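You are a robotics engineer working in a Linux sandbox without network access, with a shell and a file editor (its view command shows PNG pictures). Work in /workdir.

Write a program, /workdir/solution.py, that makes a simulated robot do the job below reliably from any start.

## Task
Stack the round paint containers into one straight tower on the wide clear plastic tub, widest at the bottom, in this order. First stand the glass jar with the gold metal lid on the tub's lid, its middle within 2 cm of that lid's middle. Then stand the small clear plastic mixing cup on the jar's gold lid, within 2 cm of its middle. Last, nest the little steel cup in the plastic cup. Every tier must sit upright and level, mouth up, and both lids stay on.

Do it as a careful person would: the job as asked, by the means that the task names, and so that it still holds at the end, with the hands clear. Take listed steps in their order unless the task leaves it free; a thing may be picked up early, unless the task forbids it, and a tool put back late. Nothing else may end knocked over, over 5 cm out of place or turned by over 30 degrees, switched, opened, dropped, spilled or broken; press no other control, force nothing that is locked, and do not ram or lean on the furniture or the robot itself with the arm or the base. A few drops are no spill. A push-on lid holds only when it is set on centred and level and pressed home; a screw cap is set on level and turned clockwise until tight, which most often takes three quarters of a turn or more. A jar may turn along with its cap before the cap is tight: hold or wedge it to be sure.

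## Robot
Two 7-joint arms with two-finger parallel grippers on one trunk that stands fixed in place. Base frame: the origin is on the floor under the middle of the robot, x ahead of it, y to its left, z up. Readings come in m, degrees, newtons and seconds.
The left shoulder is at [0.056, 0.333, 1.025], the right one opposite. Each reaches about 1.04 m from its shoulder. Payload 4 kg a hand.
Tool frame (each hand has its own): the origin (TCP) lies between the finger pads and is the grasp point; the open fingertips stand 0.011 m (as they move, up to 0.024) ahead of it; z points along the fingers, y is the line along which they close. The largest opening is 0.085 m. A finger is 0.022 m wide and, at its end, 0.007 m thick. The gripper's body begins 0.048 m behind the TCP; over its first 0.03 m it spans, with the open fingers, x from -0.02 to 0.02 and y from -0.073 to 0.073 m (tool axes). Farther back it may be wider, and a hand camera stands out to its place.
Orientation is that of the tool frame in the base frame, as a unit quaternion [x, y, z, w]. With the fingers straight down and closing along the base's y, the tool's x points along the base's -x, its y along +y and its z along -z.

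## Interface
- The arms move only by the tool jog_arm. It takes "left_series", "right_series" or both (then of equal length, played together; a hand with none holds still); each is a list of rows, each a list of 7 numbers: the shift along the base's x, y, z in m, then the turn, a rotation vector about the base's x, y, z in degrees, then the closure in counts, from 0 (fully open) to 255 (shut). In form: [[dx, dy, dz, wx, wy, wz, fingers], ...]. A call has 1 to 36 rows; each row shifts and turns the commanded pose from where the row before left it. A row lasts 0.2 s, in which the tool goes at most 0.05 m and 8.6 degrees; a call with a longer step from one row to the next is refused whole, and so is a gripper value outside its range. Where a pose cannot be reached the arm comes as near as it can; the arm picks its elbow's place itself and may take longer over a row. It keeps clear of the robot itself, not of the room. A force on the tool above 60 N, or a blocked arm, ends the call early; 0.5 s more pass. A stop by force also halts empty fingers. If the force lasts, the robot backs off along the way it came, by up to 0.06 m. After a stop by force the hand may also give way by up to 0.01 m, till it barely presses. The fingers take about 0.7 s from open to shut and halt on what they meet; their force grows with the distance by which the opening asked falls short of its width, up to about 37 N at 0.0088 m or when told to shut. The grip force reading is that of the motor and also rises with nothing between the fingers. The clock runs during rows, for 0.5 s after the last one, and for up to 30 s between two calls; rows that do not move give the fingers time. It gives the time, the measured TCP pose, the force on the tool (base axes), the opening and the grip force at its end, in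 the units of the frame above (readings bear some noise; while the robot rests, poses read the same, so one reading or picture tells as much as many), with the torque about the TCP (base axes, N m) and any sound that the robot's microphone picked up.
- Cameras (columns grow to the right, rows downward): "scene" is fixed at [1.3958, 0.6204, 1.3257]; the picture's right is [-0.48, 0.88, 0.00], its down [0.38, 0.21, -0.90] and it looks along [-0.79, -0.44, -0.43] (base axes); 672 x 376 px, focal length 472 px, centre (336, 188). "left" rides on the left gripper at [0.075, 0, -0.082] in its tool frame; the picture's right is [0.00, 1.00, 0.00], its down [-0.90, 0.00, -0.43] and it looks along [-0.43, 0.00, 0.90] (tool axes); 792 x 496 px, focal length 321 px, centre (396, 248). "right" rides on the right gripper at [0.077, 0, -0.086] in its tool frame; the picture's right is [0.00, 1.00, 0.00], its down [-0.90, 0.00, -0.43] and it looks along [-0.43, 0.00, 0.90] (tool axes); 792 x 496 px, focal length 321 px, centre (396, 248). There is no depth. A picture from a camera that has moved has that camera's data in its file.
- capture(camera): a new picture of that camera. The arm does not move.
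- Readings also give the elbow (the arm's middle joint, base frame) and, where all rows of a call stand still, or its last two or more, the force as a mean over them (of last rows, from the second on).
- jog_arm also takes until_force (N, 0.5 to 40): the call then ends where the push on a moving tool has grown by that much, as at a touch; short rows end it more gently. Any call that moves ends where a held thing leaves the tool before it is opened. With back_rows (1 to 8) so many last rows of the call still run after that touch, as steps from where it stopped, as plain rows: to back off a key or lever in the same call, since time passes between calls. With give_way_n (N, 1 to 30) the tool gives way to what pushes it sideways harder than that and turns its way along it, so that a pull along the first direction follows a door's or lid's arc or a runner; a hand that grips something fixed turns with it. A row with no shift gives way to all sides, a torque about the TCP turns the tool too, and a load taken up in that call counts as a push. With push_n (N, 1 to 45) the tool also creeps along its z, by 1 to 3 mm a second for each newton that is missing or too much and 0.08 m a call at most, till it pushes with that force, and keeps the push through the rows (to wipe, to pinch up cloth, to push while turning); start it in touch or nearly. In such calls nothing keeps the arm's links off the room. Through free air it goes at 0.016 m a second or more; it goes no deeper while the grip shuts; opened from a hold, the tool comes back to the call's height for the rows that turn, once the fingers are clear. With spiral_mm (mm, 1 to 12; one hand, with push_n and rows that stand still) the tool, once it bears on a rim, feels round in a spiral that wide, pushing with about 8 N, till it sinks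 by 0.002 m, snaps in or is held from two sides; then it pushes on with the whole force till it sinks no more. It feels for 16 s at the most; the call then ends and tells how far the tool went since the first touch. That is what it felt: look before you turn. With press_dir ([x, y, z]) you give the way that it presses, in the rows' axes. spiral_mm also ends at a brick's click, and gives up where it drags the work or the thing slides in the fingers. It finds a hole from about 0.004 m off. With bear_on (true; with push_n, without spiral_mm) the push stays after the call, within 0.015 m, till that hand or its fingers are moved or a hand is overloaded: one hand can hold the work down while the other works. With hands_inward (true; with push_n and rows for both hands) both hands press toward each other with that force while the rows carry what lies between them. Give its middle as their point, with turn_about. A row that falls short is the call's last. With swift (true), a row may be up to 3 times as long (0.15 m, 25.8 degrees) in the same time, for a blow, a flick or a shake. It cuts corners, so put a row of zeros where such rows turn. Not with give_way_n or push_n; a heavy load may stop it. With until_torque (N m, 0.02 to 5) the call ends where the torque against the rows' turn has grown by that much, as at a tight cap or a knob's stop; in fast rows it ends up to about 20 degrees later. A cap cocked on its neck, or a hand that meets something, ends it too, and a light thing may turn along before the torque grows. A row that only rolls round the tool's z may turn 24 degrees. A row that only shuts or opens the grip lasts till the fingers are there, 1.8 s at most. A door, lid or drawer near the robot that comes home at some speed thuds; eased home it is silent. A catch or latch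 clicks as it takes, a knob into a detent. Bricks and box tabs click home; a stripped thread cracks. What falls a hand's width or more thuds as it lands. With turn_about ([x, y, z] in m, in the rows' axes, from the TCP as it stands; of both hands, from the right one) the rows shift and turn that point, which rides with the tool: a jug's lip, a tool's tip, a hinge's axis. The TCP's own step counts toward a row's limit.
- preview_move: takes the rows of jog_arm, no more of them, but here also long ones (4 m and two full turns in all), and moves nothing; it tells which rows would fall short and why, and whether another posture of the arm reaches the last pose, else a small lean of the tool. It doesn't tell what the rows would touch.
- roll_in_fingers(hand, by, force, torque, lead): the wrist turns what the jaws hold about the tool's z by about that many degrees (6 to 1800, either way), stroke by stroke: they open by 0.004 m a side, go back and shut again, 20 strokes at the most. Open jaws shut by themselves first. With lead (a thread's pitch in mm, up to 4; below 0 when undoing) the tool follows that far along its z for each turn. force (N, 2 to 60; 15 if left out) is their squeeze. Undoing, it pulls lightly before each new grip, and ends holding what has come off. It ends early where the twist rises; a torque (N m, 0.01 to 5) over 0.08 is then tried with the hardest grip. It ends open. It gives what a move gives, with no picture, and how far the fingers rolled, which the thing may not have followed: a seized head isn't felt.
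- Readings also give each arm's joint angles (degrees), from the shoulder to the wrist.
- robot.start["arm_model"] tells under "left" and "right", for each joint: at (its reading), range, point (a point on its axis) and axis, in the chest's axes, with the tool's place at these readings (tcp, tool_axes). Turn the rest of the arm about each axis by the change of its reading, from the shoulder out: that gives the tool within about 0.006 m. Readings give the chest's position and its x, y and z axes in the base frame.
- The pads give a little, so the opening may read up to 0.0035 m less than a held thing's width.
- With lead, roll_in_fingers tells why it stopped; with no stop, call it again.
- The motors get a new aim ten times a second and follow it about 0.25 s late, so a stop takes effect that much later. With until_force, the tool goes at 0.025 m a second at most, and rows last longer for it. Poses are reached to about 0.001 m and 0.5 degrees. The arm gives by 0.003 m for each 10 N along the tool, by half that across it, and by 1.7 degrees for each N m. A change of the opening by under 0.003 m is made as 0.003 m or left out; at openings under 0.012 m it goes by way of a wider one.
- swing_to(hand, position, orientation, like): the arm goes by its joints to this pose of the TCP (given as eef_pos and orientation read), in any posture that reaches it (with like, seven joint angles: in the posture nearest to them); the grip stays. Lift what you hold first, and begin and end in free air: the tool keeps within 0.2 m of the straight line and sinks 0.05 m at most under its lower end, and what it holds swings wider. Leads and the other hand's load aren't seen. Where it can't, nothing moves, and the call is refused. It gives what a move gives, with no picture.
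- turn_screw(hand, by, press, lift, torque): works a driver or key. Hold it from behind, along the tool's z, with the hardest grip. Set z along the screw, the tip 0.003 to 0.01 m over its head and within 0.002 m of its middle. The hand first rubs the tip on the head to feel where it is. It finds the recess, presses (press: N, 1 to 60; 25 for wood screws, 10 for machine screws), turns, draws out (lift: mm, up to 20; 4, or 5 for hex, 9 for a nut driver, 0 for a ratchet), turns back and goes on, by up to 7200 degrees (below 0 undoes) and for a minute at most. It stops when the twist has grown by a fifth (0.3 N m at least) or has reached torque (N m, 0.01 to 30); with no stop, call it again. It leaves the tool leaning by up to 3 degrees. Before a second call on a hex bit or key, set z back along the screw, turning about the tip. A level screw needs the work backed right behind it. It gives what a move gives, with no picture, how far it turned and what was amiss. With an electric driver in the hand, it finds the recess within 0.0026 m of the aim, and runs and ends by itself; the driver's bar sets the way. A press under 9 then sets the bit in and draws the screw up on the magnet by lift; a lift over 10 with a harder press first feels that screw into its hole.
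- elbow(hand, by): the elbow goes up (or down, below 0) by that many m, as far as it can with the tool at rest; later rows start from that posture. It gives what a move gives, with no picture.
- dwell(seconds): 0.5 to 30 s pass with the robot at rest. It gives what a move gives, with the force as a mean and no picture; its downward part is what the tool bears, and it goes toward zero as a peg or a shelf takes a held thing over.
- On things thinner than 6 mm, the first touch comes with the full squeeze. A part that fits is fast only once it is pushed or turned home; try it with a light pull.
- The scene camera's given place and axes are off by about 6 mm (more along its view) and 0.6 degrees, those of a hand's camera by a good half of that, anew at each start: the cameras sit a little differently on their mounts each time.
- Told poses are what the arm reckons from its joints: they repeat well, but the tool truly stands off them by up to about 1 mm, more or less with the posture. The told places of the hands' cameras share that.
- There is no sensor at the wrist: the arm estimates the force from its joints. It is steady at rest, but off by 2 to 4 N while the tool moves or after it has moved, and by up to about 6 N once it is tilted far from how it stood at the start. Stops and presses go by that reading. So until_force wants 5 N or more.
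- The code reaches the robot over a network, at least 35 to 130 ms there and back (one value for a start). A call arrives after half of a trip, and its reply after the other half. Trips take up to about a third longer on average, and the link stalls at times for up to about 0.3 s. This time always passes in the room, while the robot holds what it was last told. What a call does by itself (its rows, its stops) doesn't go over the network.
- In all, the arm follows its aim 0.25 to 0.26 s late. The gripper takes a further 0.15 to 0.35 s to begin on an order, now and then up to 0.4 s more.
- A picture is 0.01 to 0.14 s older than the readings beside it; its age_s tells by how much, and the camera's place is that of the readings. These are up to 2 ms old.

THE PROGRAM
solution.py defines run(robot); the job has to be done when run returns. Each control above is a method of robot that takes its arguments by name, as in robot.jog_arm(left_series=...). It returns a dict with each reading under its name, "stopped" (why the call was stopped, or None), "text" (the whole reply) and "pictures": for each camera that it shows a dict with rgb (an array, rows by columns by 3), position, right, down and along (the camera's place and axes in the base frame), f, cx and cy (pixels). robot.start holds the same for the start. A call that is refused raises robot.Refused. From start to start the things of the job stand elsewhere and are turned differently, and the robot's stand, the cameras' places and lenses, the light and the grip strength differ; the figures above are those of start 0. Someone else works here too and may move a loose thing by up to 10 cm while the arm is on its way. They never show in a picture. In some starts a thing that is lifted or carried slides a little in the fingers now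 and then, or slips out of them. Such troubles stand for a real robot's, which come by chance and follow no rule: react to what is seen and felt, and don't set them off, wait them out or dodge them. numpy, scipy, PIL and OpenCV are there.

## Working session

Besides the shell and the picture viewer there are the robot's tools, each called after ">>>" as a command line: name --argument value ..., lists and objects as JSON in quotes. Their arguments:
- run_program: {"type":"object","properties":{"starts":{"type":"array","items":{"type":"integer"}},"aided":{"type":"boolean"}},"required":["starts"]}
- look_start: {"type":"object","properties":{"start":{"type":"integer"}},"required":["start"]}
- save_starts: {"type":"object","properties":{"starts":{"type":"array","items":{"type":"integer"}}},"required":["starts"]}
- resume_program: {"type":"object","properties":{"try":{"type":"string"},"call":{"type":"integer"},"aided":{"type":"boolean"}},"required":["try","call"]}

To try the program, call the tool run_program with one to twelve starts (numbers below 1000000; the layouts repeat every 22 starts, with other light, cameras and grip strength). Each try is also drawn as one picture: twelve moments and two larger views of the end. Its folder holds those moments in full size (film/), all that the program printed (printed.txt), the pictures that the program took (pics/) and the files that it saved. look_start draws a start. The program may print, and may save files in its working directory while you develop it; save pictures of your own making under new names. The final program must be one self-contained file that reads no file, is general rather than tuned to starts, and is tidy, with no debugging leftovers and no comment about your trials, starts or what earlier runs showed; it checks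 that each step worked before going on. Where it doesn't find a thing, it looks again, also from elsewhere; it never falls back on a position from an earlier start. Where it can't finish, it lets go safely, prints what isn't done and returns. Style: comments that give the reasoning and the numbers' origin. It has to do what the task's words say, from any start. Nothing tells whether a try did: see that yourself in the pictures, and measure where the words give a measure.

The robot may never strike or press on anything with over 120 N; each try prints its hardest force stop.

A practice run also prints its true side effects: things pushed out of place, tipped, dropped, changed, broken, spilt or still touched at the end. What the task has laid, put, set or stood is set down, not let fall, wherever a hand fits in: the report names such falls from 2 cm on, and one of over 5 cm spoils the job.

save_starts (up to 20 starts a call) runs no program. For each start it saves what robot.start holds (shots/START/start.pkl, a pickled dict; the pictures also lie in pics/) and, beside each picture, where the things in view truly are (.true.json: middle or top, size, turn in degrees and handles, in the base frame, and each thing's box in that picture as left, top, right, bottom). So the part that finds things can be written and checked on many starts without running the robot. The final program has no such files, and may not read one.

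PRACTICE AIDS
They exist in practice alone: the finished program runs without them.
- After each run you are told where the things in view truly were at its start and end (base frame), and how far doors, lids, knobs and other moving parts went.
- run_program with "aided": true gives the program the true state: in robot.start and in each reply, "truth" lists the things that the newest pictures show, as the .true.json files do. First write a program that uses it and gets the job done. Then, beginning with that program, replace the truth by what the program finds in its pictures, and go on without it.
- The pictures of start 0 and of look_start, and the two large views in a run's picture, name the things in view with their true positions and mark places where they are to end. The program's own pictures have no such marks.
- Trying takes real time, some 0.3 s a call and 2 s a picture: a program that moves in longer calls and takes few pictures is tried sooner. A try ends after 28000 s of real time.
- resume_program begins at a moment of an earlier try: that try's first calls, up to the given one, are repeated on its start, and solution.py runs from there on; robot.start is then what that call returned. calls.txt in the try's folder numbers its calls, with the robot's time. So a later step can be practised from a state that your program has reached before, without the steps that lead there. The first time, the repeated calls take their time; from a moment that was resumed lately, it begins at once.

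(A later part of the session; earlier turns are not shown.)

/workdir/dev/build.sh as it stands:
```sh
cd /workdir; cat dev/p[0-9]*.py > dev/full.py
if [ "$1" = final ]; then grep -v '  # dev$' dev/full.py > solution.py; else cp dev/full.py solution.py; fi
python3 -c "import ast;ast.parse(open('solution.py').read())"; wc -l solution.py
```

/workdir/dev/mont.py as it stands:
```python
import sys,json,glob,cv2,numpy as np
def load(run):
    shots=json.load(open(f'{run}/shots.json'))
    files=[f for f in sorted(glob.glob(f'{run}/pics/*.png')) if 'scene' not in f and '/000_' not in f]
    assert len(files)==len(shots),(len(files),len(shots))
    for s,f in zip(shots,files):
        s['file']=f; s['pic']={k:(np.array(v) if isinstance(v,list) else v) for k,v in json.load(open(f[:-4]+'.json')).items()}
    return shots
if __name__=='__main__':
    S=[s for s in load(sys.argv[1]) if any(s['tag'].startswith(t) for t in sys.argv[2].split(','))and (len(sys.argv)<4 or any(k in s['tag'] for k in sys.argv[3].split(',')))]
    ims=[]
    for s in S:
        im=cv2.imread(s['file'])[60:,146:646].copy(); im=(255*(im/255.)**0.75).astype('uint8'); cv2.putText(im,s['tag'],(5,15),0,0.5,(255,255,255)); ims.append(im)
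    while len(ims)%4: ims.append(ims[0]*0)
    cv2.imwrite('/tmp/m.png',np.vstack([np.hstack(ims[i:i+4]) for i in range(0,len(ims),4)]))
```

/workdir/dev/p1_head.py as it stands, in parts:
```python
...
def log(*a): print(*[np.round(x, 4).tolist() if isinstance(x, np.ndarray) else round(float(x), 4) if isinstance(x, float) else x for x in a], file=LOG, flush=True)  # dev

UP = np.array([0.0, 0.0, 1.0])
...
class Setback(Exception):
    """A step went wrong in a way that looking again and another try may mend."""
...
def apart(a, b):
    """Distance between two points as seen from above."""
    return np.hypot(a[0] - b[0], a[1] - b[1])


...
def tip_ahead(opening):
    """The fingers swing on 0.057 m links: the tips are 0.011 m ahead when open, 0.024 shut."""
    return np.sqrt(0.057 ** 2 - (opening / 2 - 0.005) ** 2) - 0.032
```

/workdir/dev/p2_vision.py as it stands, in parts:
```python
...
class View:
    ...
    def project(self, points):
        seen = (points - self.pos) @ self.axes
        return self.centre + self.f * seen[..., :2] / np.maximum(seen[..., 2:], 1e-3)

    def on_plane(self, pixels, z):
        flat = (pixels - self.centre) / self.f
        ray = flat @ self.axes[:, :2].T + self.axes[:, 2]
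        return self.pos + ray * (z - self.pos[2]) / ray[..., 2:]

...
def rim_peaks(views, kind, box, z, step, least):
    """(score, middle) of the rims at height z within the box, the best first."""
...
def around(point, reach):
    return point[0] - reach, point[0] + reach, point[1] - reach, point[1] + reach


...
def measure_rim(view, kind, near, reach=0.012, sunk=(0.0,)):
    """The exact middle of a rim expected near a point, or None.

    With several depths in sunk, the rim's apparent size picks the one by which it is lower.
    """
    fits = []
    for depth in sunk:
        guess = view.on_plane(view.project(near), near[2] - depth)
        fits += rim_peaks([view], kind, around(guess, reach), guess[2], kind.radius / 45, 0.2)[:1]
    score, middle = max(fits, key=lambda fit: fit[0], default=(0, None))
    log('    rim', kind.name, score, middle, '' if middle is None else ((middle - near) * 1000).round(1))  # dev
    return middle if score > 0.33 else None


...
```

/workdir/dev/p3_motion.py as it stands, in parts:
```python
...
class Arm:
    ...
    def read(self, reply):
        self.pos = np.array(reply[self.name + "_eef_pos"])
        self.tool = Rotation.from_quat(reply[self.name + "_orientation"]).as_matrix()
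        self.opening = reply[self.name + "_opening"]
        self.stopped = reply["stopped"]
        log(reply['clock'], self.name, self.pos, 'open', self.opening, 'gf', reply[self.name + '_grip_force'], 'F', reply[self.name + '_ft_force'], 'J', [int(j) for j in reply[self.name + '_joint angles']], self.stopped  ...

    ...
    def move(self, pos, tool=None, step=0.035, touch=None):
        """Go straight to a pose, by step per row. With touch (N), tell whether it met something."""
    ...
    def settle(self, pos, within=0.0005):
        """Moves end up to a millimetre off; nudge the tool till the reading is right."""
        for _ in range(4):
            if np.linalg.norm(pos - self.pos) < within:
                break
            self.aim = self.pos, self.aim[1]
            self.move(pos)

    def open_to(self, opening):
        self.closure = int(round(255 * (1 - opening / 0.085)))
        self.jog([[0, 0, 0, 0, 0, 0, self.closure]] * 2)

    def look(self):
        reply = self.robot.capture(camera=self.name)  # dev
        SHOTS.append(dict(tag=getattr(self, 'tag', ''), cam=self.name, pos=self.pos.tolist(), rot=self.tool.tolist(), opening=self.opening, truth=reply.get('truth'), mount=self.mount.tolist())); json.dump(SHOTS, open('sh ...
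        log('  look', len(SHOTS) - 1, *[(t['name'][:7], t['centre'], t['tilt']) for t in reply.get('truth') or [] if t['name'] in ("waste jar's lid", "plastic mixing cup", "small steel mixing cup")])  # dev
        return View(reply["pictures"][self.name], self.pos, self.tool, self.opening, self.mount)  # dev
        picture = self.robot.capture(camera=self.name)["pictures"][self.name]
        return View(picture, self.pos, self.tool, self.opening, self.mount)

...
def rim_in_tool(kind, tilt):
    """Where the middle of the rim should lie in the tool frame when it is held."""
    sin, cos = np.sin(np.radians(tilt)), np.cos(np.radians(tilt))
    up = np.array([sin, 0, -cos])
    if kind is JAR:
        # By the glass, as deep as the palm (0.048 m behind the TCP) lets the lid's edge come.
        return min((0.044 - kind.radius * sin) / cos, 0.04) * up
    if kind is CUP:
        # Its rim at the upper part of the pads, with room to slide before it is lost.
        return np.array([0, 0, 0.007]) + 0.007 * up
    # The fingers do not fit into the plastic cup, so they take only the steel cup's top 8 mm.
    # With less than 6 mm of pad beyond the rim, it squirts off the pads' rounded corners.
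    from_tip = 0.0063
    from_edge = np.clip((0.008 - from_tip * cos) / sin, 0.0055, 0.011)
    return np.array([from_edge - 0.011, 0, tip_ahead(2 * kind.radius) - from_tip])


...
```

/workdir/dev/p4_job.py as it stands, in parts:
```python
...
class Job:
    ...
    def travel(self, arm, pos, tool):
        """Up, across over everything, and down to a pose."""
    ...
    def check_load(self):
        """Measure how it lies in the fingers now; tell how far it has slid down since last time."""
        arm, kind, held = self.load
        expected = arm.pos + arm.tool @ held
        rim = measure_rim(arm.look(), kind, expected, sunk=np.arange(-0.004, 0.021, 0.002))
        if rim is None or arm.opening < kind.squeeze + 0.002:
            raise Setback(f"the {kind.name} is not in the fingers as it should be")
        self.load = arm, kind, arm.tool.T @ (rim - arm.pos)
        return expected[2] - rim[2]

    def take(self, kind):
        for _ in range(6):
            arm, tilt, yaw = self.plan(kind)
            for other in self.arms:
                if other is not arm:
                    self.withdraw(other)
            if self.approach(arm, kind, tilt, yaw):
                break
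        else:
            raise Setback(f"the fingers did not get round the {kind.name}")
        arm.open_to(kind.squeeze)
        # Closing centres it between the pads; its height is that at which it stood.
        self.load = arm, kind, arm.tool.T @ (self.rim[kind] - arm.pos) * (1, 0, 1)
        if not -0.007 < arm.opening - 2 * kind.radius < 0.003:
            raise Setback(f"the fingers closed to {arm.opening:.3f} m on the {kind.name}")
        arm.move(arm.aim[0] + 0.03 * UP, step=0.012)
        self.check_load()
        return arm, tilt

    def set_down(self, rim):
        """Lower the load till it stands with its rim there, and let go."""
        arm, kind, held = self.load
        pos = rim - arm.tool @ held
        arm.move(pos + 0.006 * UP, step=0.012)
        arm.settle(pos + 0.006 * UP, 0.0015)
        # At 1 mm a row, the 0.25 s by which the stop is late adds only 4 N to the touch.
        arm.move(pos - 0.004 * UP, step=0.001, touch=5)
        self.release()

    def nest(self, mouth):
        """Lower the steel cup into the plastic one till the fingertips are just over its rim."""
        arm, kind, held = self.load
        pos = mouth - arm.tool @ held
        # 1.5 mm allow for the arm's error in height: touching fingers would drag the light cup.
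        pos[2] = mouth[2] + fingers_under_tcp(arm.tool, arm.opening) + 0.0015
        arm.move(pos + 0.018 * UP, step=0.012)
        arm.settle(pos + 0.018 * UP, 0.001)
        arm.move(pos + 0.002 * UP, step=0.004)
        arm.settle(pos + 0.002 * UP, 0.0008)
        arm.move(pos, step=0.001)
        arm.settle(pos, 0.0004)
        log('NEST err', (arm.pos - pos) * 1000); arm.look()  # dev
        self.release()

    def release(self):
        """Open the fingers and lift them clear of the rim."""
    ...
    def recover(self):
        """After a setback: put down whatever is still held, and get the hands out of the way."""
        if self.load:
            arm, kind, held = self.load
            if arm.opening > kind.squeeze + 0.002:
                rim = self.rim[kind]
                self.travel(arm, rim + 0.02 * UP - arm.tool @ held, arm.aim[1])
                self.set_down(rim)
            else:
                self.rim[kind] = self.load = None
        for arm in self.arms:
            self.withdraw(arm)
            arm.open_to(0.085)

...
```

View /workdir/runs/009_start26/film.png

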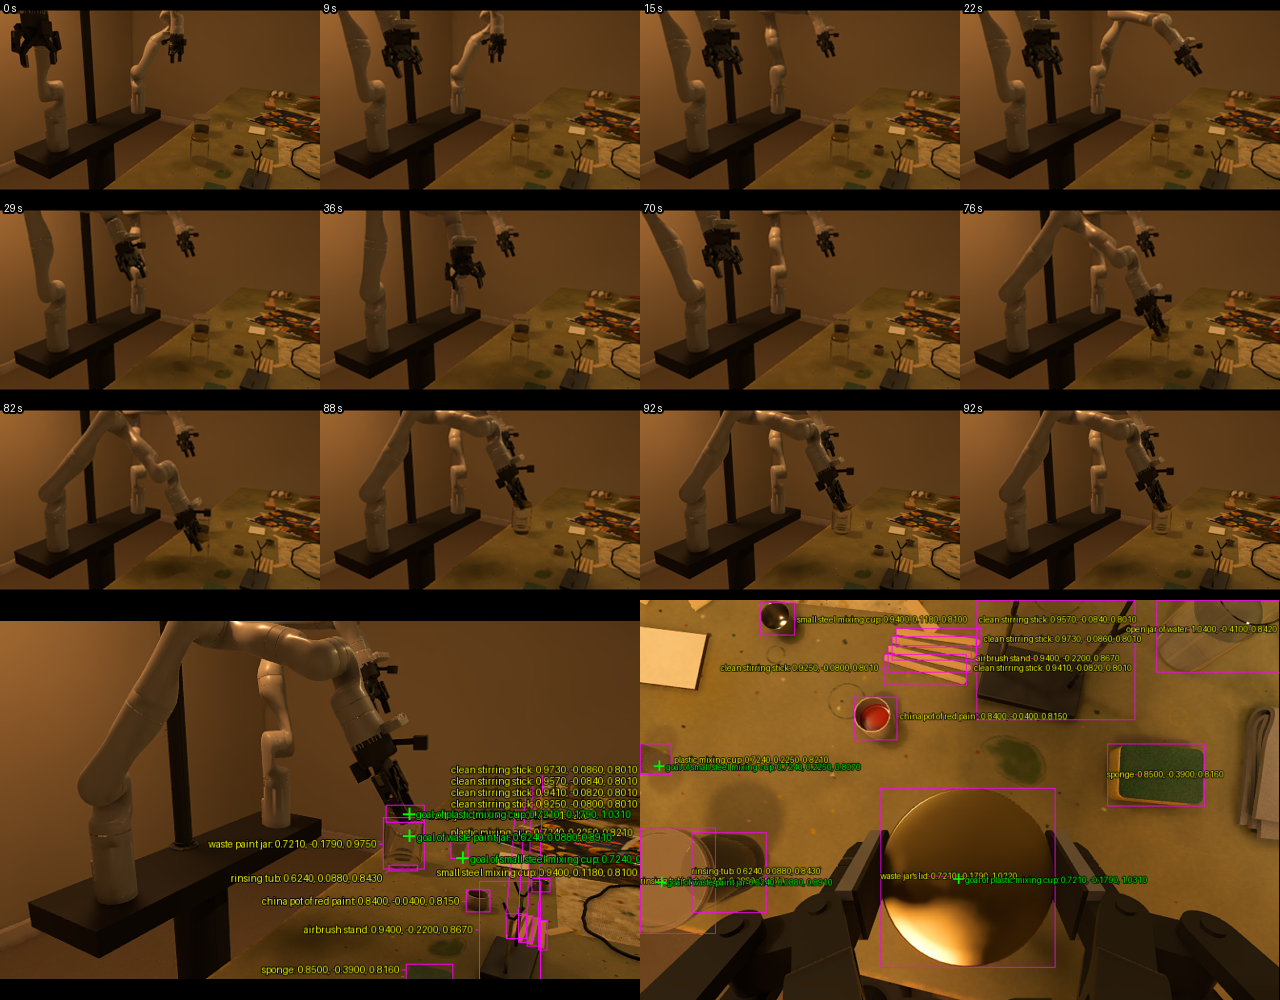

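```bash
cd /workdir; for r in 008_start24 008_start29 008_start31 009_start41; do echo == $r; tail -12 runs/$r/calls.txt | cut -c1-150; done; grep -A6 "NEST" runs/008_start31/log.txt | cut -c1-200;  grep -A6 "NEST" runs/009_start41/log.txt | cut -c1-200; ls runs/008_start31/pics | tail -8
```

```text
== 008_start24
94 163.2 s jog_arm
95 164.2 s jog_arm
96 165.1 s jog_arm
97 166.1 s jog_arm
98 166.2 s capture
99 167.6 s jog_arm
100 168.9 s jog_arm
101 169.0 s capture
102 172.9 s jog_arm
103 174.5 s jog_arm
104 175.8 s jog_arm
105 175.9 s capture
== 008_start29
97 175.8 s jog_arm
98 177.7 s jog_arm
99 178.7 s jog_arm
100 180.1 s jog_arm
101 180.2 s capture
102 181.9 s jog_arm
103 183.3 s jog_arm
104 183.5 s capture
105 187.0 s jog_arm
106 188.7 s jog_arm
107 189.7 s jog_arm
108 189.8 s capture
== 008_start31
102 186.5 s jog_arm
103 187.5 s jog_arm
104 188.5 s jog_arm
105 189.5 s jog_arm
106 189.5 s capture
107 190.9 s jog_arm
108 192.5 s jog_arm
109 192.5 s capture
110 196.3 s jog_arm
111 197.8 s jog_arm
112 199.4 s jog_arm
113 199.5 s capture
== 009_start41
92 167.8 s jog_arm
93 168.7 s jog_arm
94 169.7 s jog_arm
95 170.6 s jog_arm
96 170.7 s capture
97 172.3 s jog_arm
98 173.6 s jog_arm
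99 173.7 s capture
100 175.1 s jog_arm
101 179.0 s jog_arm
102 180.4 s jog_arm
103 180.4 s capture
NEST err [-0.6109, -0.5592, 0.6574]
  look 30 ('plastic', [0.637, 0.031, 1.012], 0) ('waste j', [0.639, 0.033, 0.985], 0) ('small s', [0.636, 0.031, 1.033], 1)
190.9 left [0.6323, 0.0323, 1.0609] open 0.06 gf 0.1 F [-1.6, 0.9, -0.5] J [48, 27, 33, 78, -24, 49, 17] 
192.5 left [0.6323, 0.0325, 1.095] open 0.06 gf 0.0 F [-1.3, 2.1, -0.9] J [47, 27, 34, 73, -22, 54, 15] 
  look 31 ('plastic', [0.637, 0.032, 1.012], 0) ('waste j', [0.639, 0.033, 0.985], 0) ('small s', [0.638, 0.031, 1.021], 7)
    rim steel cup 0.5195 [0.6368, 0.0321, 1.033] [1.5, 0.9, 0.0]
    rim plastic cup 0.4876 [0.6364, 0.0325, 1.033] [0.5, 0.7, 0.0]
NEST err [-0.0762, 0.2472, 0.9288]
  look 28 ('plastic', [0.701, -0.026, 1.012], 0) ('waste j', [0.7, -0.025, 0.985], 0) ('small s', [0.7, -0.025, 1.033], 0)
172.3 right [0.6967, -0.028, 1.0609] open 0.0604 gf 0.1 F [-0.6, -0.3, -0.2] J [52, 42, 58, 65, -48, 62, 27] 
173.6 right [0.6958, -0.0289, 1.0934] open 0.0604 gf 0.0 F [-0.5, 1.0, -1.1] J [51, 41, 59, 60, -46, 67, 24] 
  look 29 ('plastic', [0.701, -0.025, 1.012], 0) ('waste j', [0.7, -0.025, 0.985], 0) ('small s', [0.701, -0.026, 1.02], 4)
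    rim steel cup 0.5913 [0.7012, -0.0265, 1.033] [1.3, 0.0, 0.0]
    rim plastic cup 0.5001 [0.7009, -0.026, 1.033] [0.9, 0.8, 0.0]
117_left.json
117_left.png
127_left.json
127_left.png
130_left.json
130_left.png
135_scene.json
135_scene.png
```

```bash
cd /workdir; cat > dev/m2.py <<'E'
import sys,cv2,numpy as np,glob
sys.path.insert(0,'dev')
from mont import load
rows=[]
for r in sys.argv[1:]:
    S=load('runs/'+r)
    row=[]
    for s in S[-2:]:
        im=cv2.imread(s['file']); 
        t=[t for t in s['truth'] if 'plastic mix' in t['name']][0]
        p=s['pic']; c=np.array(t['centre'])+[0,0,0.021]-p['position']
        u=p['cx']+p['f']*(c@p['right'])/(c@p['along']); v=p['cy']+p['f']*(c@p['down'])/(c@p['along'])
        u,v=int(u),int(v)
        im=cv2.resize(im[v-70:v+70,u-70:u+70],None,fx=2.6,fy=2.6,interpolation=cv2.INTER_CUBIC)
        im=(255*(im/255.)**0.7).astype('uint8'); cv2.putText(im,r,(5,15),0,0.5,(255,255,255)); row.append(im)
    rows.append(np.vstack(row))
cv2.imwrite('/tmp/m.png',np.hstack(rows))
E
python3 dev/m2.py 008_start24 008_start29 008_start31 009_start22
```

```text
(no output)
```

View /tmp/m.png

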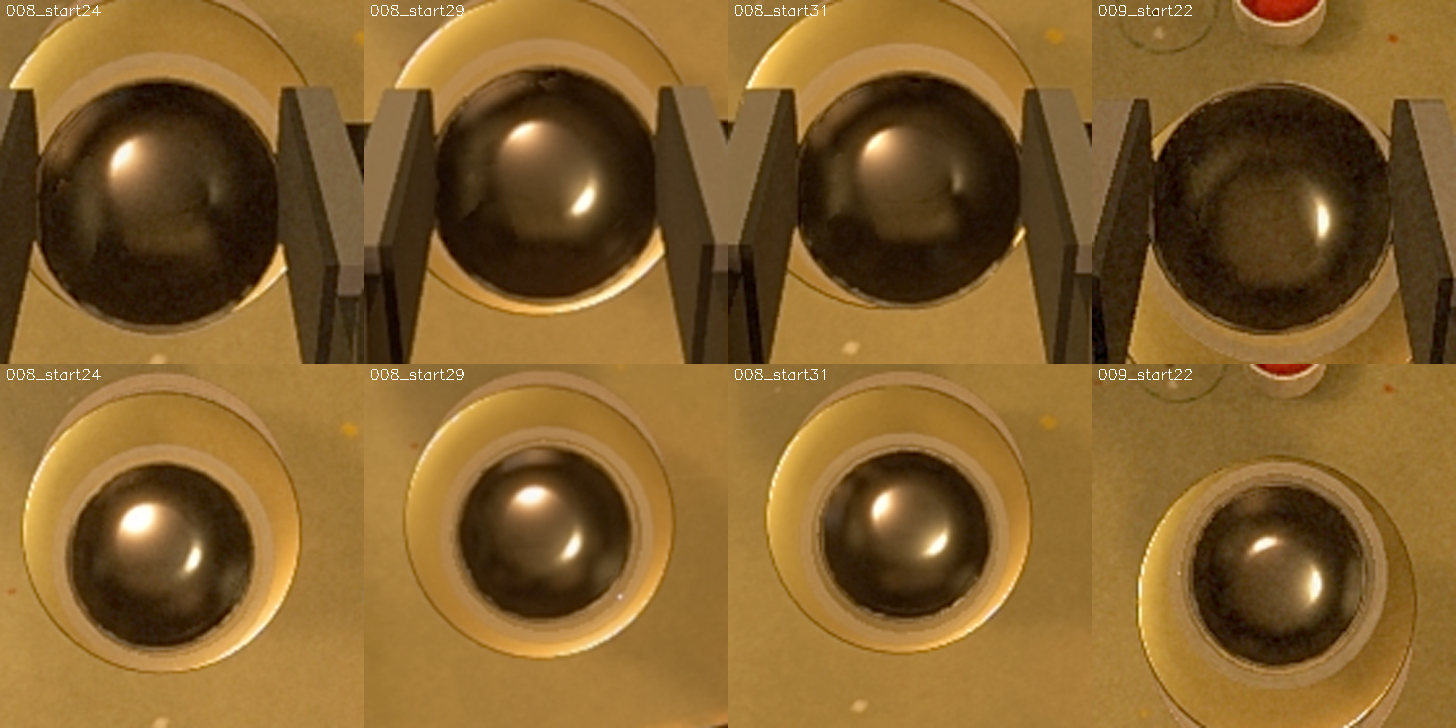

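```bash
cd /workdir; cat > dev/exp_t.py <<'E'
import numpy as np
HAND='@H@'; OFF=np.array([@O@])/1000; MODE='@M@'
def show(robot,tag):
    t=robot.capture(camera='scene')['truth']
    print(tag,[(x['name'][:5],x['centre'],x['tilt'],x.get('foot_top_z')) for x in t if 'mixing' in x['name']])
def run(robot):
    c=lambda o:int(round(255*(1-o/0.085)))
    jog=lambda rows,**k: robot.jog_arm(**{HAND+'_series':rows},**k)
    p0=np.array(robot.start[HAND+'_eef_pos']); r=robot.start
    if OFF.any():
        r=jog([[*OFF,0,0,0,c(0.031)]]+[[0,0,0,0,0,0,c(0.031)]]*2)
    print('moved',((np.array(r[HAND+'_eef_pos'])-p0)*1000).round(1),r[HAND+'_opening'])
    show(robot,'held')
    if MODE=='fast': jog([[0,0,0,0,0,0,c(0.06)]]*2)
    else:
        for o in map(float,MODE.split(',')):
            r=jog([[0,0,0,0,0,0,c(o)]]*3); show(robot,f"{o} {r[HAND+'_opening']}")
        jog([[0,0,0,0,0,0,c(0.06)]]*2)
    jog([[0,0,0.01,0,0,0,c(0.06)]]*3)
    show(robot,'end')
E
cat > dev/exp.sh <<'E'
cd /workdir; sed -e "s/@H@/$1/; s/@O@/$2/; s/@M@/$3/" dev/exp_t.py > solution.py
E
sh dev/exp.sh left 0,0,0 0.034,0.037,0.040
```

```text
(no output)
```

>>> resume_program --try "008_start31" --call 105 --aided true

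```text
start 31: the program ran to its end; ended at 197 s after 10 calls; force stops 0; side effects: none; picture: runs/010_start31/film.png
truly, at the start (base frame, m): waste paint jar middle [0.767, -0.247, 0.85], turned 118.0 degrees; rinsing tub's lid middle [0.639, 0.033, 0.887], turned 92.0 degrees; plastic mixing cup middle [0.526, 0.348, 0.821], turned 124.0 degrees; waste jar's lid middle [0.767, -0.247, 0.897], turned 118.0 degrees; small steel mixing cup middle [0.565, 0.135, 0.81], turned -93.0 degrees
truly, at the end (base frame, m): waste paint jar middle [0.639, 0.033, 0.938], turned 143.0 degrees; rinsing tub's lid middle [0.639, 0.033, 0.887], turned 92.0 degrees; plastic mixing cup middle [0.636, 0.031, 1.012], turned 106.0 degrees; waste jar's lid middle [0.639, 0.033, 0.985], turned 143.0 degrees; small steel mixing cup middle [0.636, 0.032, 1.024], turned -97.0 degrees; rinsing tub middle [0.639, 0.033, 0.843], turned 92.0 degrees; china pot of red paint middle [0.79, -0.09, 0.815], turned -90.0 degrees; white test panel middle [0.81, 0.21, 0.802], turned -84.0 degrees; clean stirring stick middle [0.875, -0.13, 0.801], turned -94.0 degrees; clean stirring stick middle [0.891, -0.132, 0.801], turned -91.0 degrees; clean stirring stick middle [0.907, -0.134, 0.801], turned -88.0 degrees; clean stirring stick middle [0.923, -0.136, 0.801], turned -85.0 degrees
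truly, parts that move: pressure regulator knob turns from 0 (shut) to 300 (open) degrees: 120 at the start, 120 to 120 on the way, 120 at the end; compressor's power switch turns from -12 (shut) to 12 (open) degrees: 12 at the start, 12 to 12 on the way, 12 at the end
moved [0. 0. 0.] 0.0361
held [('plast', [0.637, 0.031, 1.012], 0, [0.991, 1.033]), ('small', [0.636, 0.031, 1.033], 1, [1.022, 1.043])]
0.034 0.0361 [('plast', [0.637, 0.031, 1.012], 0, [0.991, 1.033]), ('small', [0.636, 0.031, 1.033], 1, [1.022, 1.043])]
0.037 0.0372 [('plast', [0.636, 0.031, 1.012], 0, [0.991, 1.033]), ('small', [0.636, 0.032, 1.024], 3, [1.013, 1.036])]
0.04 0.0399 [('plast', [0.636, 0.031, 1.012], 0, [0.991, 1.033]), ('small', [0.636, 0.032, 1.024], 3, [1.013, 1.036])]
end [('plast', [0.636, 0.031, 1.012], 0, [0.991, 1.033]), ('small', [0.636, 0.032, 1.024], 3, [1.013, 1.036])]
```

```bash
cd /workdir; sh dev/exp.sh left 1,0.3,-1 0.037,0.040
```

```text
(no output)
```

>>> resume_program --try "008_start31" --call 105 --aided true

```text
start 31: the program ran to its end; ended at 196 s after 9 calls; force stops 0; side effects: none; picture: runs/011_start31/film.png
truly, at the start (base frame, m): waste paint jar middle [0.767, -0.247, 0.85], turned 118.0 degrees; rinsing tub's lid middle [0.639, 0.033, 0.887], turned 92.0 degrees; plastic mixing cup middle [0.526, 0.348, 0.821], turned 124.0 degrees; waste jar's lid middle [0.767, -0.247, 0.897], turned 118.0 degrees; small steel mixing cup middle [0.565, 0.135, 0.81], turned -93.0 degrees
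truly, at the end (base frame, m): waste paint jar middle [0.639, 0.033, 0.938], turned 143.0 degrees; rinsing tub's lid middle [0.639, 0.033, 0.887], turned 92.0 degrees; plastic mixing cup middle [0.638, 0.031, 1.012], turned 113.0 degrees; waste jar's lid middle [0.639, 0.033, 0.985], turned 143.0 degrees; small steel mixing cup middle [0.637, 0.032, 1.02], turned -104.0 degrees; rinsing tub middle [0.639, 0.033, 0.843], turned 92.0 degrees; china pot of red paint middle [0.79, -0.09, 0.815], turned -90.0 degrees; white test panel middle [0.81, 0.21, 0.802], turned -84.0 degrees; clean stirring stick middle [0.875, -0.13, 0.801], turned -94.0 degrees; clean stirring stick middle [0.891, -0.132, 0.801], turned -91.0 degrees; clean stirring stick middle [0.907, -0.134, 0.801], turned -88.0 degrees; clean stirring stick middle [0.923, -0.136, 0.801], turned -85.0 degrees
moved [ 1.5  0.6 -1.5] 0.0361
held [('plast', [0.637, 0.031, 1.012], 0, [0.991, 1.033]), ('small', [0.637, 0.031, 1.032], 1, [1.021, 1.042])]
0.037 0.0372 [('plast', [0.638, 0.031, 1.012], 0, [0.991, 1.033]), ('small', [0.637, 0.032, 1.02], 4, [1.008, 1.032])]
0.04 0.0399 [('plast', [0.638, 0.031, 1.012], 0, [0.991, 1.033]), ('small', [0.637, 0.032, 1.02], 4, [1.008, 1.032])]
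end [('plast', [0.638, 0.031, 1.012], 0, [0.991, 1.033]), ('small', [0.637, 0.032, 1.02], 4, [1.008, 1.032])]
```

```bash
cd /workdir; sh dev/exp.sh left 0,0,0 0.037,0.040
```

```text
(no output)
```

>>> resume_program --try "008_start29" --call 100 --aided true

```text
start 29: the program ran to its end; ended at 186 s after 8 calls; force stops 0; side effects: none; picture: runs/012_start29/film.png
truly, at the start (base frame, m): waste paint jar middle [0.679, -0.239, 0.85], turned -37.0 degrees; rinsing tub's lid middle [0.708, 0.177, 0.887], turned 147.0 degrees; plastic mixing cup middle [0.776, 0.489, 0.821], turned 141.0 degrees; waste jar's lid middle [0.679, -0.239, 0.897], turned -37.0 degrees; small steel mixing cup middle [0.711, 0.328, 0.81], turned -131.0 degrees
truly, at the end (base frame, m): waste paint jar middle [0.707, 0.178, 0.938], turned -9.0 degrees; rinsing tub's lid middle [0.708, 0.177, 0.887], turned 148.0 degrees; plastic mixing cup middle [0.707, 0.176, 1.012], turned 130.0 degrees; waste jar's lid middle [0.707, 0.178, 0.985], turned -9.0 degrees; small steel mixing cup middle [0.706, 0.176, 1.02], turned -122.0 degrees; rinsing tub middle [0.708, 0.177, 0.843], turned 148.0 degrees; china pot of red paint middle [0.89, 0.01, 0.815], turned -90.0 degrees; white test panel middle [0.91, 0.31, 0.802], turned -84.0 degrees; clean stirring stick middle [0.975, -0.03, 0.801], turned -94.0 degrees
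moved [0. 0. 0.] 0.0351
held [('plast', [0.707, 0.176, 1.012], 0, [0.991, 1.033]), ('small', [0.706, 0.176, 1.032], 1, [1.021, 1.043])]
0.037 0.0371 [('plast', [0.707, 0.176, 1.012], 0, [0.991, 1.033]), ('small', [0.706, 0.176, 1.02], 2, [1.009, 1.031])]
0.04 0.0402 [('plast', [0.707, 0.176, 1.012], 0, [0.991, 1.033]), ('small', [0.706, 0.176, 1.02], 2, [1.009, 1.031])]
end [('plast', [0.707, 0.176, 1.012], 0, [0.991, 1.033]), ('small', [0.706, 0.176, 1.02], 2, [1.009, 1.031])]
```

>>> resume_program --try "008_start24" --call 97 --aided true

```text
start 24: the program ran to its end; ended at 172 s after 8 calls; force stops 0; side effects: none; picture: runs/013_start24/film.png
truly, at the start (base frame, m): waste paint jar middle [0.81, -0.359, 0.85], turned 100.0 degrees; rinsing tub's lid middle [0.701, -0.002, 0.887], turned -18.0 degrees; plastic mixing cup middle [0.578, -0.097, 0.821], turned 61.0 degrees; waste jar's lid middle [0.81, -0.359, 0.897], turned 100.0 degrees; small steel mixing cup middle [0.627, 0.111, 0.81], turned -9.0 degrees; rinsing tub middle [0.701, -0.002, 0.843], turned -18.0 degrees
truly, at the end (base frame, m): waste paint jar middle [0.7, -0.002, 0.938], turned 129.0 degrees; rinsing tub's lid middle [0.701, -0.002, 0.887], turned -18.0 degrees; plastic mixing cup middle [0.699, -0.003, 1.012], turned 64.0 degrees; waste jar's lid middle [0.7, -0.002, 0.985], turned 129.0 degrees; small steel mixing cup middle [0.7, -0.002, 1.024], turned -22.0 degrees; rinsing tub middle [0.701, -0.002, 0.843], turned -18.0 degrees; china pot of red paint middle [0.84, -0.14, 0.815], turned -90.0 degrees; white test panel middle [0.86, 0.16, 0.802], turned -84.0 degrees; clean stirring stick middle [0.925, -0.18, 0.801], turned -94.0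 degrees; clean stirring stick middle [0.941, -0.182, 0.801], turned -91.0 degrees; clean stirring stick middle [0.957, -0.184, 0.801], turned -88.0 degrees; clean stirring stick middle [0.973, -0.186, 0.801], turned -85.0 degrees
moved [0. 0. 0.] 0.036
held [('plast', [0.699, -0.003, 1.012], 0, [0.991, 1.033]), ('small', [0.699, -0.003, 1.032], 3, [1.02, 1.043])]
0.037 0.0367 [('plast', [0.699, -0.003, 1.012], 0, [0.991, 1.033]), ('small', [0.7, -0.002, 1.024], 6, [1.011, 1.037])]
0.04 0.04 [('plast', [0.699, -0.003, 1.012], 0, [0.991, 1.033]), ('small', [0.7, -0.002, 1.024], 6, [1.011, 1.037])]
end [('plast', [0.699, -0.003, 1.012], 0, [0.991, 1.033]), ('small', [0.7, -0.002, 1.024], 6, [1.011, 1.037])]
```

```bash
cd /workdir; cat >> dev/exp_t.py <<'E'
    if @P@:
        jog([[0,0,0,0,0,0,c(0.028)]]*3)
        r=jog([[0,0,-0.005,0,0,0,c(0.028)]]*4); show(robot,'above')
        for i in range(3):
            r=jog([[0,0,-0.001,0,0,0,c(0.028)]]*4); show(robot,f"{r[HAND+'_eef_pos'][2]-p0[2]:.4f} {r[HAND+'_ft_force']}")
        jog([[0,0,0.005,0,0,0,c(0.028)]]*4); show(robot,'pressed')
E
cat > dev/exp.sh <<'E'
cd /workdir; sed -e "s/@H@/$1/; s/@O@/$2/; s/@M@/$3/; s/@P@/${4:-0}/" dev/exp_t.py > solution.py
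E
sh dev/exp.sh left 0,0,0 0.037 1
```

```text
(no output)
```

>>> resume_program --try "008_start24" --call 97 --aided true

```text
start 24: the program ran to its end; ended at 180 s after 17 calls; force stops 0; side effects: none; picture: runs/014_start24/film.png
truly, at the start (base frame, m): waste paint jar middle [0.81, -0.359, 0.85], turned 100.0 degrees; rinsing tub's lid middle [0.701, -0.002, 0.887], turned -18.0 degrees; plastic mixing cup middle [0.578, -0.097, 0.821], turned 61.0 degrees; waste jar's lid middle [0.81, -0.359, 0.897], turned 100.0 degrees; small steel mixing cup middle [0.627, 0.111, 0.81], turned -9.0 degrees; rinsing tub middle [0.701, -0.002, 0.843], turned -18.0 degrees
truly, at the end (base frame, m): waste paint jar middle [0.7, -0.002, 0.938], turned 129.0 degrees; rinsing tub's lid middle [0.701, -0.002, 0.887], turned -18.0 degrees; plastic mixing cup middle [0.699, -0.003, 1.012], turned 64.0 degrees; waste jar's lid middle [0.7, -0.002, 0.985], turned 129.0 degrees; small steel mixing cup middle [0.7, -0.002, 1.024], turned -22.0 degrees; rinsing tub middle [0.701, -0.002, 0.843], turned -18.0 degrees; china pot of red paint middle [0.84, -0.14, 0.815], turned -90.0 degrees; white test panel middle [0.86, 0.16, 0.802], turned -84.0 degrees; clean stirring stick middle [0.925, -0.18, 0.801], turned -94.0 degrees; clean stirring stick middle [0.941, -0.182, 0.801], turned -91.0 degrees; clean stirring stick middle [0.957, -0.184, 0.801], turned -88.0 degrees; clean stirring stick middle [0.973, -0.186, 0.801], turned -85.0 degrees
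moved [0. 0. 0.] 0.036
held [('plast', [0.699, -0.003, 1.012], 0, [0.991, 1.033]), ('small', [0.699, -0.003, 1.032], 3, [1.02, 1.043])]
0.037 0.0367 [('plast', [0.699, -0.003, 1.012], 0, [0.991, 1.033]), ('small', [0.7, -0.002, 1.024], 6, [1.011, 1.037])]
end [('plast', [0.699, -0.003, 1.012], 0, [0.991, 1.033]), ('small', [0.7, -0.002, 1.024], 6, [1.011, 1.037])]
above [('plast', [0.699, -0.003, 1.012], 0, [0.991, 1.033]), ('small', [0.7, -0.002, 1.024], 6, [1.011, 1.037])]
0.0068 [0.0, -0.1, -0.5] [('plast', [0.699, -0.003, 1.012], 0, [0.991, 1.033]), ('small', [0.7, -0.002, 1.024], 6, [1.011, 1.037])]
0.0026 [0.6, 0.6, -0.4] [('plast', [0.699, -0.003, 1.012], 0, [0.991, 1.033]), ('small', [0.7, -0.002, 1.024], 6, [1.011, 1.037])]
0.0012 [0.1, 1.3, 3.0] [('plast', [0.699, -0.003, 1.012], 0, [0.991, 1.033]), ('small', [0.7, -0.002, 1.024], 5, [1.012, 1.037])]
pressed [('plast', [0.699, -0.003, 1.012], 0, [0.991, 1.033]), ('small', [0.7, -0.002, 1.024], 5, [1.012, 1.037])]
```

```bash
cd /workdir; sh dev/exp.sh left -1,-1,0 0.037
```

```text
(no output)
```

>>> resume_program --try "008_start24" --call 97 --aided true

```text
start 24: the program ran to its end; ended at 172 s after 7 calls; force stops 0; side effects: none; picture: runs/015_start24/film.png
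truly, at the start (base frame, m): waste paint jar middle [0.81, -0.359, 0.85], turned 100.0 degrees; rinsing tub's lid middle [0.701, -0.002, 0.887], turned -18.0 degrees; plastic mixing cup middle [0.578, -0.097, 0.821], turned 61.0 degrees; waste jar's lid middle [0.81, -0.359, 0.897], turned 100.0 degrees; small steel mixing cup middle [0.627, 0.111, 0.81], turned -9.0 degrees; rinsing tub middle [0.701, -0.002, 0.843], turned -18.0 degrees
truly, at the end (base frame, m): waste paint jar middle [0.7, -0.002, 0.938], turned 129.0 degrees; rinsing tub's lid middle [0.701, -0.002, 0.887], turned -18.0 degrees; plastic mixing cup middle [0.7, -0.003, 1.012], turned 63.0 degrees; waste jar's lid middle [0.7, -0.002, 0.985], turned 129.0 degrees; small steel mixing cup middle [0.699, -0.002, 1.02], turned -9.0 degrees; rinsing tub middle [0.701, -0.002, 0.843], turned -18.0 degrees; china pot of red paint middle [0.84, -0.14, 0.815], turned -90.0 degrees; white test panel middle [0.86, 0.16, 0.802], turned -84.0 degrees; clean stirring stick middle [0.925, -0.18, 0.801], turned -94.0 degrees; clean stirring stick middle [0.941, -0.182, 0.801], turned -91.0 degrees; clean stirring stick middle [0.957, -0.184, 0.801], turned -88.0 degrees; clean stirring stick middle [0.973, -0.186, 0.801], turned -85.0 degrees
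moved [-1.3 -0.8  1.2] 0.036
held [('plast', [0.699, -0.003, 1.012], 0, [0.991, 1.033]), ('small', [0.698, -0.004, 1.033], 3, [1.021, 1.044])]
0.037 0.0367 [('plast', [0.7, -0.003, 1.012], 0, [0.991, 1.033]), ('small', [0.699, -0.002, 1.02], 4, [1.008, 1.032])]
end [('plast', [0.7, -0.003, 1.012], 0, [0.991, 1.033]), ('small', [0.699, -0.002, 1.02], 4, [1.008, 1.032])]
```

```bash
cd /workdir; sed -i 's/for i in range(3):/for i in range(4):/; s/r=jog(\[\[0,0,-0.005,0,0,0,c(0.028)\]\]\*4); show/r=jog([[0,0,-0.00625,0,0,0,c(0.028)]]*4); show/; s/r=jog(\[\[0,0,-0.001,0,0,0,c(0.028)\]\]\*4)/r=jog([[0,0,-0.0005,0,0,0,c(0.028)]]*4)/' dev/exp_t.py; sh dev/exp.sh left 0,0,0 0.037 1
```

```text
(no output)
```

>>> resume_program --try "008_start24" --call 97 --aided true

```text
start 24: the program ran to its end; ended at 181 s after 19 calls; force stops 0; side effects: none; picture: runs/016_start24/film.png
truly, at the start (base frame, m): waste paint jar middle [0.81, -0.359, 0.85], turned 100.0 degrees; rinsing tub's lid middle [0.701, -0.002, 0.887], turned -18.0 degrees; plastic mixing cup middle [0.578, -0.097, 0.821], turned 61.0 degrees; waste jar's lid middle [0.81, -0.359, 0.897], turned 100.0 degrees; small steel mixing cup middle [0.627, 0.111, 0.81], turned -9.0 degrees; rinsing tub middle [0.701, -0.002, 0.843], turned -18.0 degrees
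truly, at the end (base frame, m): waste paint jar middle [0.7, -0.002, 0.938], turned 129.0 degrees; rinsing tub's lid middle [0.701, -0.002, 0.887], turned -18.0 degrees; plastic mixing cup middle [0.699, -0.003, 1.012], turned 64.0 degrees; waste jar's lid middle [0.7, -0.002, 0.985], turned 129.0 degrees; small steel mixing cup middle [0.7, -0.002, 1.024], turned -22.0 degrees; rinsing tub middle [0.701, -0.002, 0.843], turned -18.0 degrees; china pot of red paint middle [0.84, -0.14, 0.815], turned -90.0 degrees; white test panel middle [0.86, 0.16, 0.802], turned -84.0 degrees; clean stirring stick middle [0.925, -0.18, 0.801], turned -94.0 degrees; clean stirring stick middle [0.941, -0.182, 0.801], turned -91.0 degrees; clean stirring stick middle [0.957, -0.184, 0.801], turned -88.0 degrees; clean stirring stick middle [0.973, -0.186, 0.801], turned -85.0 degrees
moved [0. 0. 0.] 0.036
held [('plast', [0.699, -0.003, 1.012], 0, [0.991, 1.033]), ('small', [0.699, -0.003, 1.032], 3, [1.02, 1.043])]
0.037 0.0367 [('plast', [0.699, -0.003, 1.012], 0, [0.991, 1.033]), ('small', [0.7, -0.002, 1.024], 6, [1.011, 1.037])]
end [('plast', [0.699, -0.003, 1.012], 0, [0.991, 1.033]), ('small', [0.7, -0.002, 1.024], 6, [1.011, 1.037])]
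above [('plast', [0.699, -0.003, 1.012], 0, [0.991, 1.033]), ('small', [0.7, -0.002, 1.024], 6, [1.011, 1.037])]
0.0045 [0.0, 0.6, 0.7] [('plast', [0.699, -0.003, 1.012], 0, [0.991, 1.033]), ('small', [0.7, -0.002, 1.024], 6, [1.011, 1.037])]
0.0021 [1.1, 0.0, 0.5] [('plast', [0.699, -0.003, 1.012], 0, [0.991, 1.033]), ('small', [0.7, -0.002, 1.024], 6, [1.011, 1.037])]
0.0013 [1.8, 0.7, 3.2] [('plast', [0.699, -0.003, 1.012], 0, [0.991, 1.033]), ('small', [0.7, -0.002, 1.024], 5, [1.012, 1.037])]
0.0010 [1.7, 0.9, 4.1] [('plast', [0.699, -0.003, 1.012], 0, [0.991, 1.033]), ('small', [0.7, -0.002, 1.024], 5, [1.012, 1.037])]
pressed [('plast', [0.699, -0.003, 1.012], 0, [0.991, 1.033]), ('small', [0.7, -0.002, 1.024], 5, [1.012, 1.037])]
```

```bash
cd /workdir; cat > dev/slides.py <<'E'
import sys,json,glob,numpy as np
N={"waste jar's lid":'jar',"plastic mixing cup":'cup',"small steel mixing cup":'steel'}
W={'jar':(0.066,0.076),'cup':(0.037,0.046),'steel':(0.032,0.0385)}
for r in sys.argv[1:]:
    try: S=json.load(open(r+'/shots.json'))
    except Exception: continue
    out={}
    for s in S:
        for t in s.get('truth') or []:
            k=N.get(t['name'])
            if k and W[k][0]<s['opening']<W[k][1]:
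                d=np.array(t['centre'])-s['pos']
                if np.linalg.norm(d)<0.05: out.setdefault(k,[]).append(f"{d[2]*1000:.0f}/{t['tilt']}")
    print(r[5:],' | '.join(k+' '+' '.join(v) for k,v in out.items()))
E
python3 dev/slides.py runs/00[5-9]*
```

```text
005_start2 jar 18/0 18/1 18/0 18/0 17/0 | cup -25/0 -25/0 -26/0 -26/0 -25/0 | steel -30/4
007_start22 jar 19/0 19/0 18/0 19/0 19/0 -50/0 | cup -23/0 -23/0 -23/0 -24/0 -24/0 | steel -24/0 -23/0 -23/0 -22/0 -24/0
007_start23 jar 20/0 20/0 20/0 20/0 19/0 | cup -25/0 -24/0 -24/1 -25/0 -25/0 | steel -27/0 -27/0 -26/0 -27/0 -27/0
007_start25 jar 19/0 20/0 20/0 20/0 19/0 -49/0 | cup -24/1 -25/2 -23/8 -22/8 -23/8 | steel -28/0 -27/0 -27/1 -27/1 -27/1
007_start26 jar 18/0 18/0 18/0 18/0 17/0 | cup -24/0 -24/0 -22/5 -21/7 -22/7 | steel -25/1 -25/1 -27/0 -27/0 -27/0
007_start27 jar 19/0 19/0 19/0 19/0 19/0 | cup -24/0 -25/0 -24/0 -24/0 -24/0 | steel -27/1 -28/1 -27/2 -27/2 -27/2
007_start30 jar 18/0 18/0 19/0 19/0 18/0 -48/0 | cup -23/0 -23/0 -23/0 -23/0 -23/0 | steel -28/0 -27/0 -27/0 -28/0 -27/0
007_start32 jar 19/0 15/2 | cup -21/0 -21/0 -21/1 -21/1 -21/1 | steel -26/0 -25/2 -10/25 -7/39 -4/51
007_start41 jar 19/0 20/0 20/0 20/0 19/0 -44/0 | cup -20/1 -20/1 -19/0 -19/1 -19/0 | steel -29/0 -29/0 -29/0 -28/0 -29/0
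008_start24 jar 25/0 25/0 25/0 | cup -21/0 -20/1 -20/1 | steel -29/1 -28/3 -28/3 -28/3
008_start28 jar 22/0 23/0 23/0 | cup -20/0 -20/1 -20/1 | steel -28/0 -28/0 -28/0 -28/0
008_start29 jar 21/0 21/0 20/0 | cup -21/0 -21/0 -21/0 | steel -29/1 -29/1 -29/1 -28/1
008_start31 jar 25/0 25/0 25/0 | cup -21/0 -22/0 -22/0 | steel -28/0 -29/1 -29/1 -28/1
009_start22 jar 24/0 24/0 24/0 | cup -21/0 -20/0 -20/0 | steel -26/1 -25/1 -25/1 -25/1
009_start23 jar 24/0 23/0 23/0 | cup -21/0 -20/0 -20/0 | steel -28/0 -28/0 -28/0 -28/0
009_start26 jar -7/0
009_start30 jar 24/0 24/0 24/0 | cup -22/0 -22/0 -22/0 | steel -29/1 -29/0 -29/0 -28/1
009_start32 jar 24/0 24/0 24/0 | cup -21/1 -20/1 -20/1 | steel -23/0 -24/1 -24/1 -24/1
009_start41 jar 24/0 24/0 24/0 | cup -17/0 -16/1 -16/1 | steel -28/0 -28/0 -28/0 -28/0
```

```bash
cd /workdir; python3 -c "
import pickle
s=pickle.load(open('shots/0/start.pkl','rb'))
for j in s['arm_model']['left']['joints'] if 'joints' in s['arm_model']['left'] else []: print(j)
print(s['arm_model']['left'].keys())
"; ls runs/007_start32; tail -5 runs/007_start32/printed.txt | cut -c1-300; tail -22 runs/007_start32/calls.txt
```

```text
dict_keys(['at', 'range', 'point', 'axis', 'slides', 'tcp', 'tool_axes'])
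calls.txt
film
film.png
log.txt
pics
printed.txt
shots.json
solution.py
[0, 91, 80, 0]
81 113.5 s jog_arm
82 113.6 s capture
83 116.4 s jog_arm
84 116.5 s capture
85 118.0 s jog_arm
86 118.1 s capture
87 120.0 s jog_arm
88 121.4 s jog_arm
89 121.4 s capture
90 122.7 s jog_arm
91 122.8 s capture
92 124.2 s jog_arm
93 125.4 s jog_arm
94 125.4 s capture
95 127.0 s jog_arm
96 127.1 s capture
97 129.3 s jog_arm
98 129.4 s capture
99 131.8 s jog_arm
100 131.8 s capture
101 134.6 s jog_arm
102 134.7 s capture
```

```bash
cd /workdir; python3 - <<'E'
import re
def sub(f,a,b):
    s=open(f).read(); assert s.count(a)==1,(f,a,s.count(a)); open(f,'w').write(s.replace(a,b))
f='dev/p2_vision.py'
sub(f,"""        guess = view.on_plane(view.project(near), near[2] - depth)
        fits += rim_peaks([view], kind, around(guess, reach), guess[2], kind.radius / 45, 0.2)[:1]
""","""        fits += rim_peaks([view], kind, around(near, reach), near[2] - depth,
                          kind.radius / 45, 0.2)[:1]
""")
f='dev/p3_motion.py'
sub(f,"""    from_tip = 0.0063
    from_edge = np.clip((0.008 - from_tip * cos) / sin, 0.0055, 0.011)
    return np.array([from_edge - 0.011, 0, tip_ahead(2 * kind.radius) - from_tip])
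""","""    beyond = 0.013 / (sin + cos)
    return np.array([beyond - 0.011, 0, tip_ahead(2 * kind.radius) - beyond])
""")
f='dev/p4_job.py'
sub(f,"sunk=np.arange(-0.004, 0.021, 0.002))","sunk=np.arange(-0.004, 0.041, 0.002))")
sub(f,"""        self.check_load()
        return arm, tilt

    def set_down(self, rim):
        \"\"\"Lower the load till it stands with its rim there, and let go.\"\"\"
        arm, kind, held = self.load
        pos = rim - arm.tool @ held
        arm.move(pos + 0.006 * UP, step=0.012)
        arm.settle(pos + 0.006 * UP, 0.0015)
        # At 1 mm a row, the 0.25 s by which the stop is late adds only 4 N to the touch.
        arm.move(pos - 0.004 * UP, step=0.001, touch=5)
        self.release()
""","""        if self.check_load() > 0.005:
            raise Setback(f"the {kind.name} slid in the fingers")
        return arm, tilt

    def set_down(self, rim):
        \"\"\"Lower the load till it stands with its rim there, and let go.\"\"\"
        arm, kind, held = self.load
        pos = rim - arm.tool @ held
        arm.settle(np.array([*pos[:2], arm.aim[0][2]]), 0.0015)
        # By touch all the way, as it may have slid. At 1 mm a row, the 0.25 s by which the stop
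        # is late adds only 4 N.
        arm.move(pos - 0.006 * UP, step=0.001, touch=5)
        self.release()
""")
sub(f,"""        log('NEST err', (arm.pos - pos) * 1000); arm.look()  # dev
""","""        log('NEST err', (arm.pos - pos) * 1000); arm.look()  # dev
        arm.open_to(arm.opening + 0.001)  # barely open, the pads keep it level as it sinks
""")
sub(f,"""                self.travel(arm, rim + 0.02 * UP - arm.tool @ held, arm.aim[1])
""","""                if apart(rim, arm.pos + arm.tool @ held) > 0.02:
                    self.travel(arm, rim + 0.045 * UP - arm.tool @ held, arm.aim[1])
""")
E
sh dev/build.sh
```

```text
837 solution.py
```

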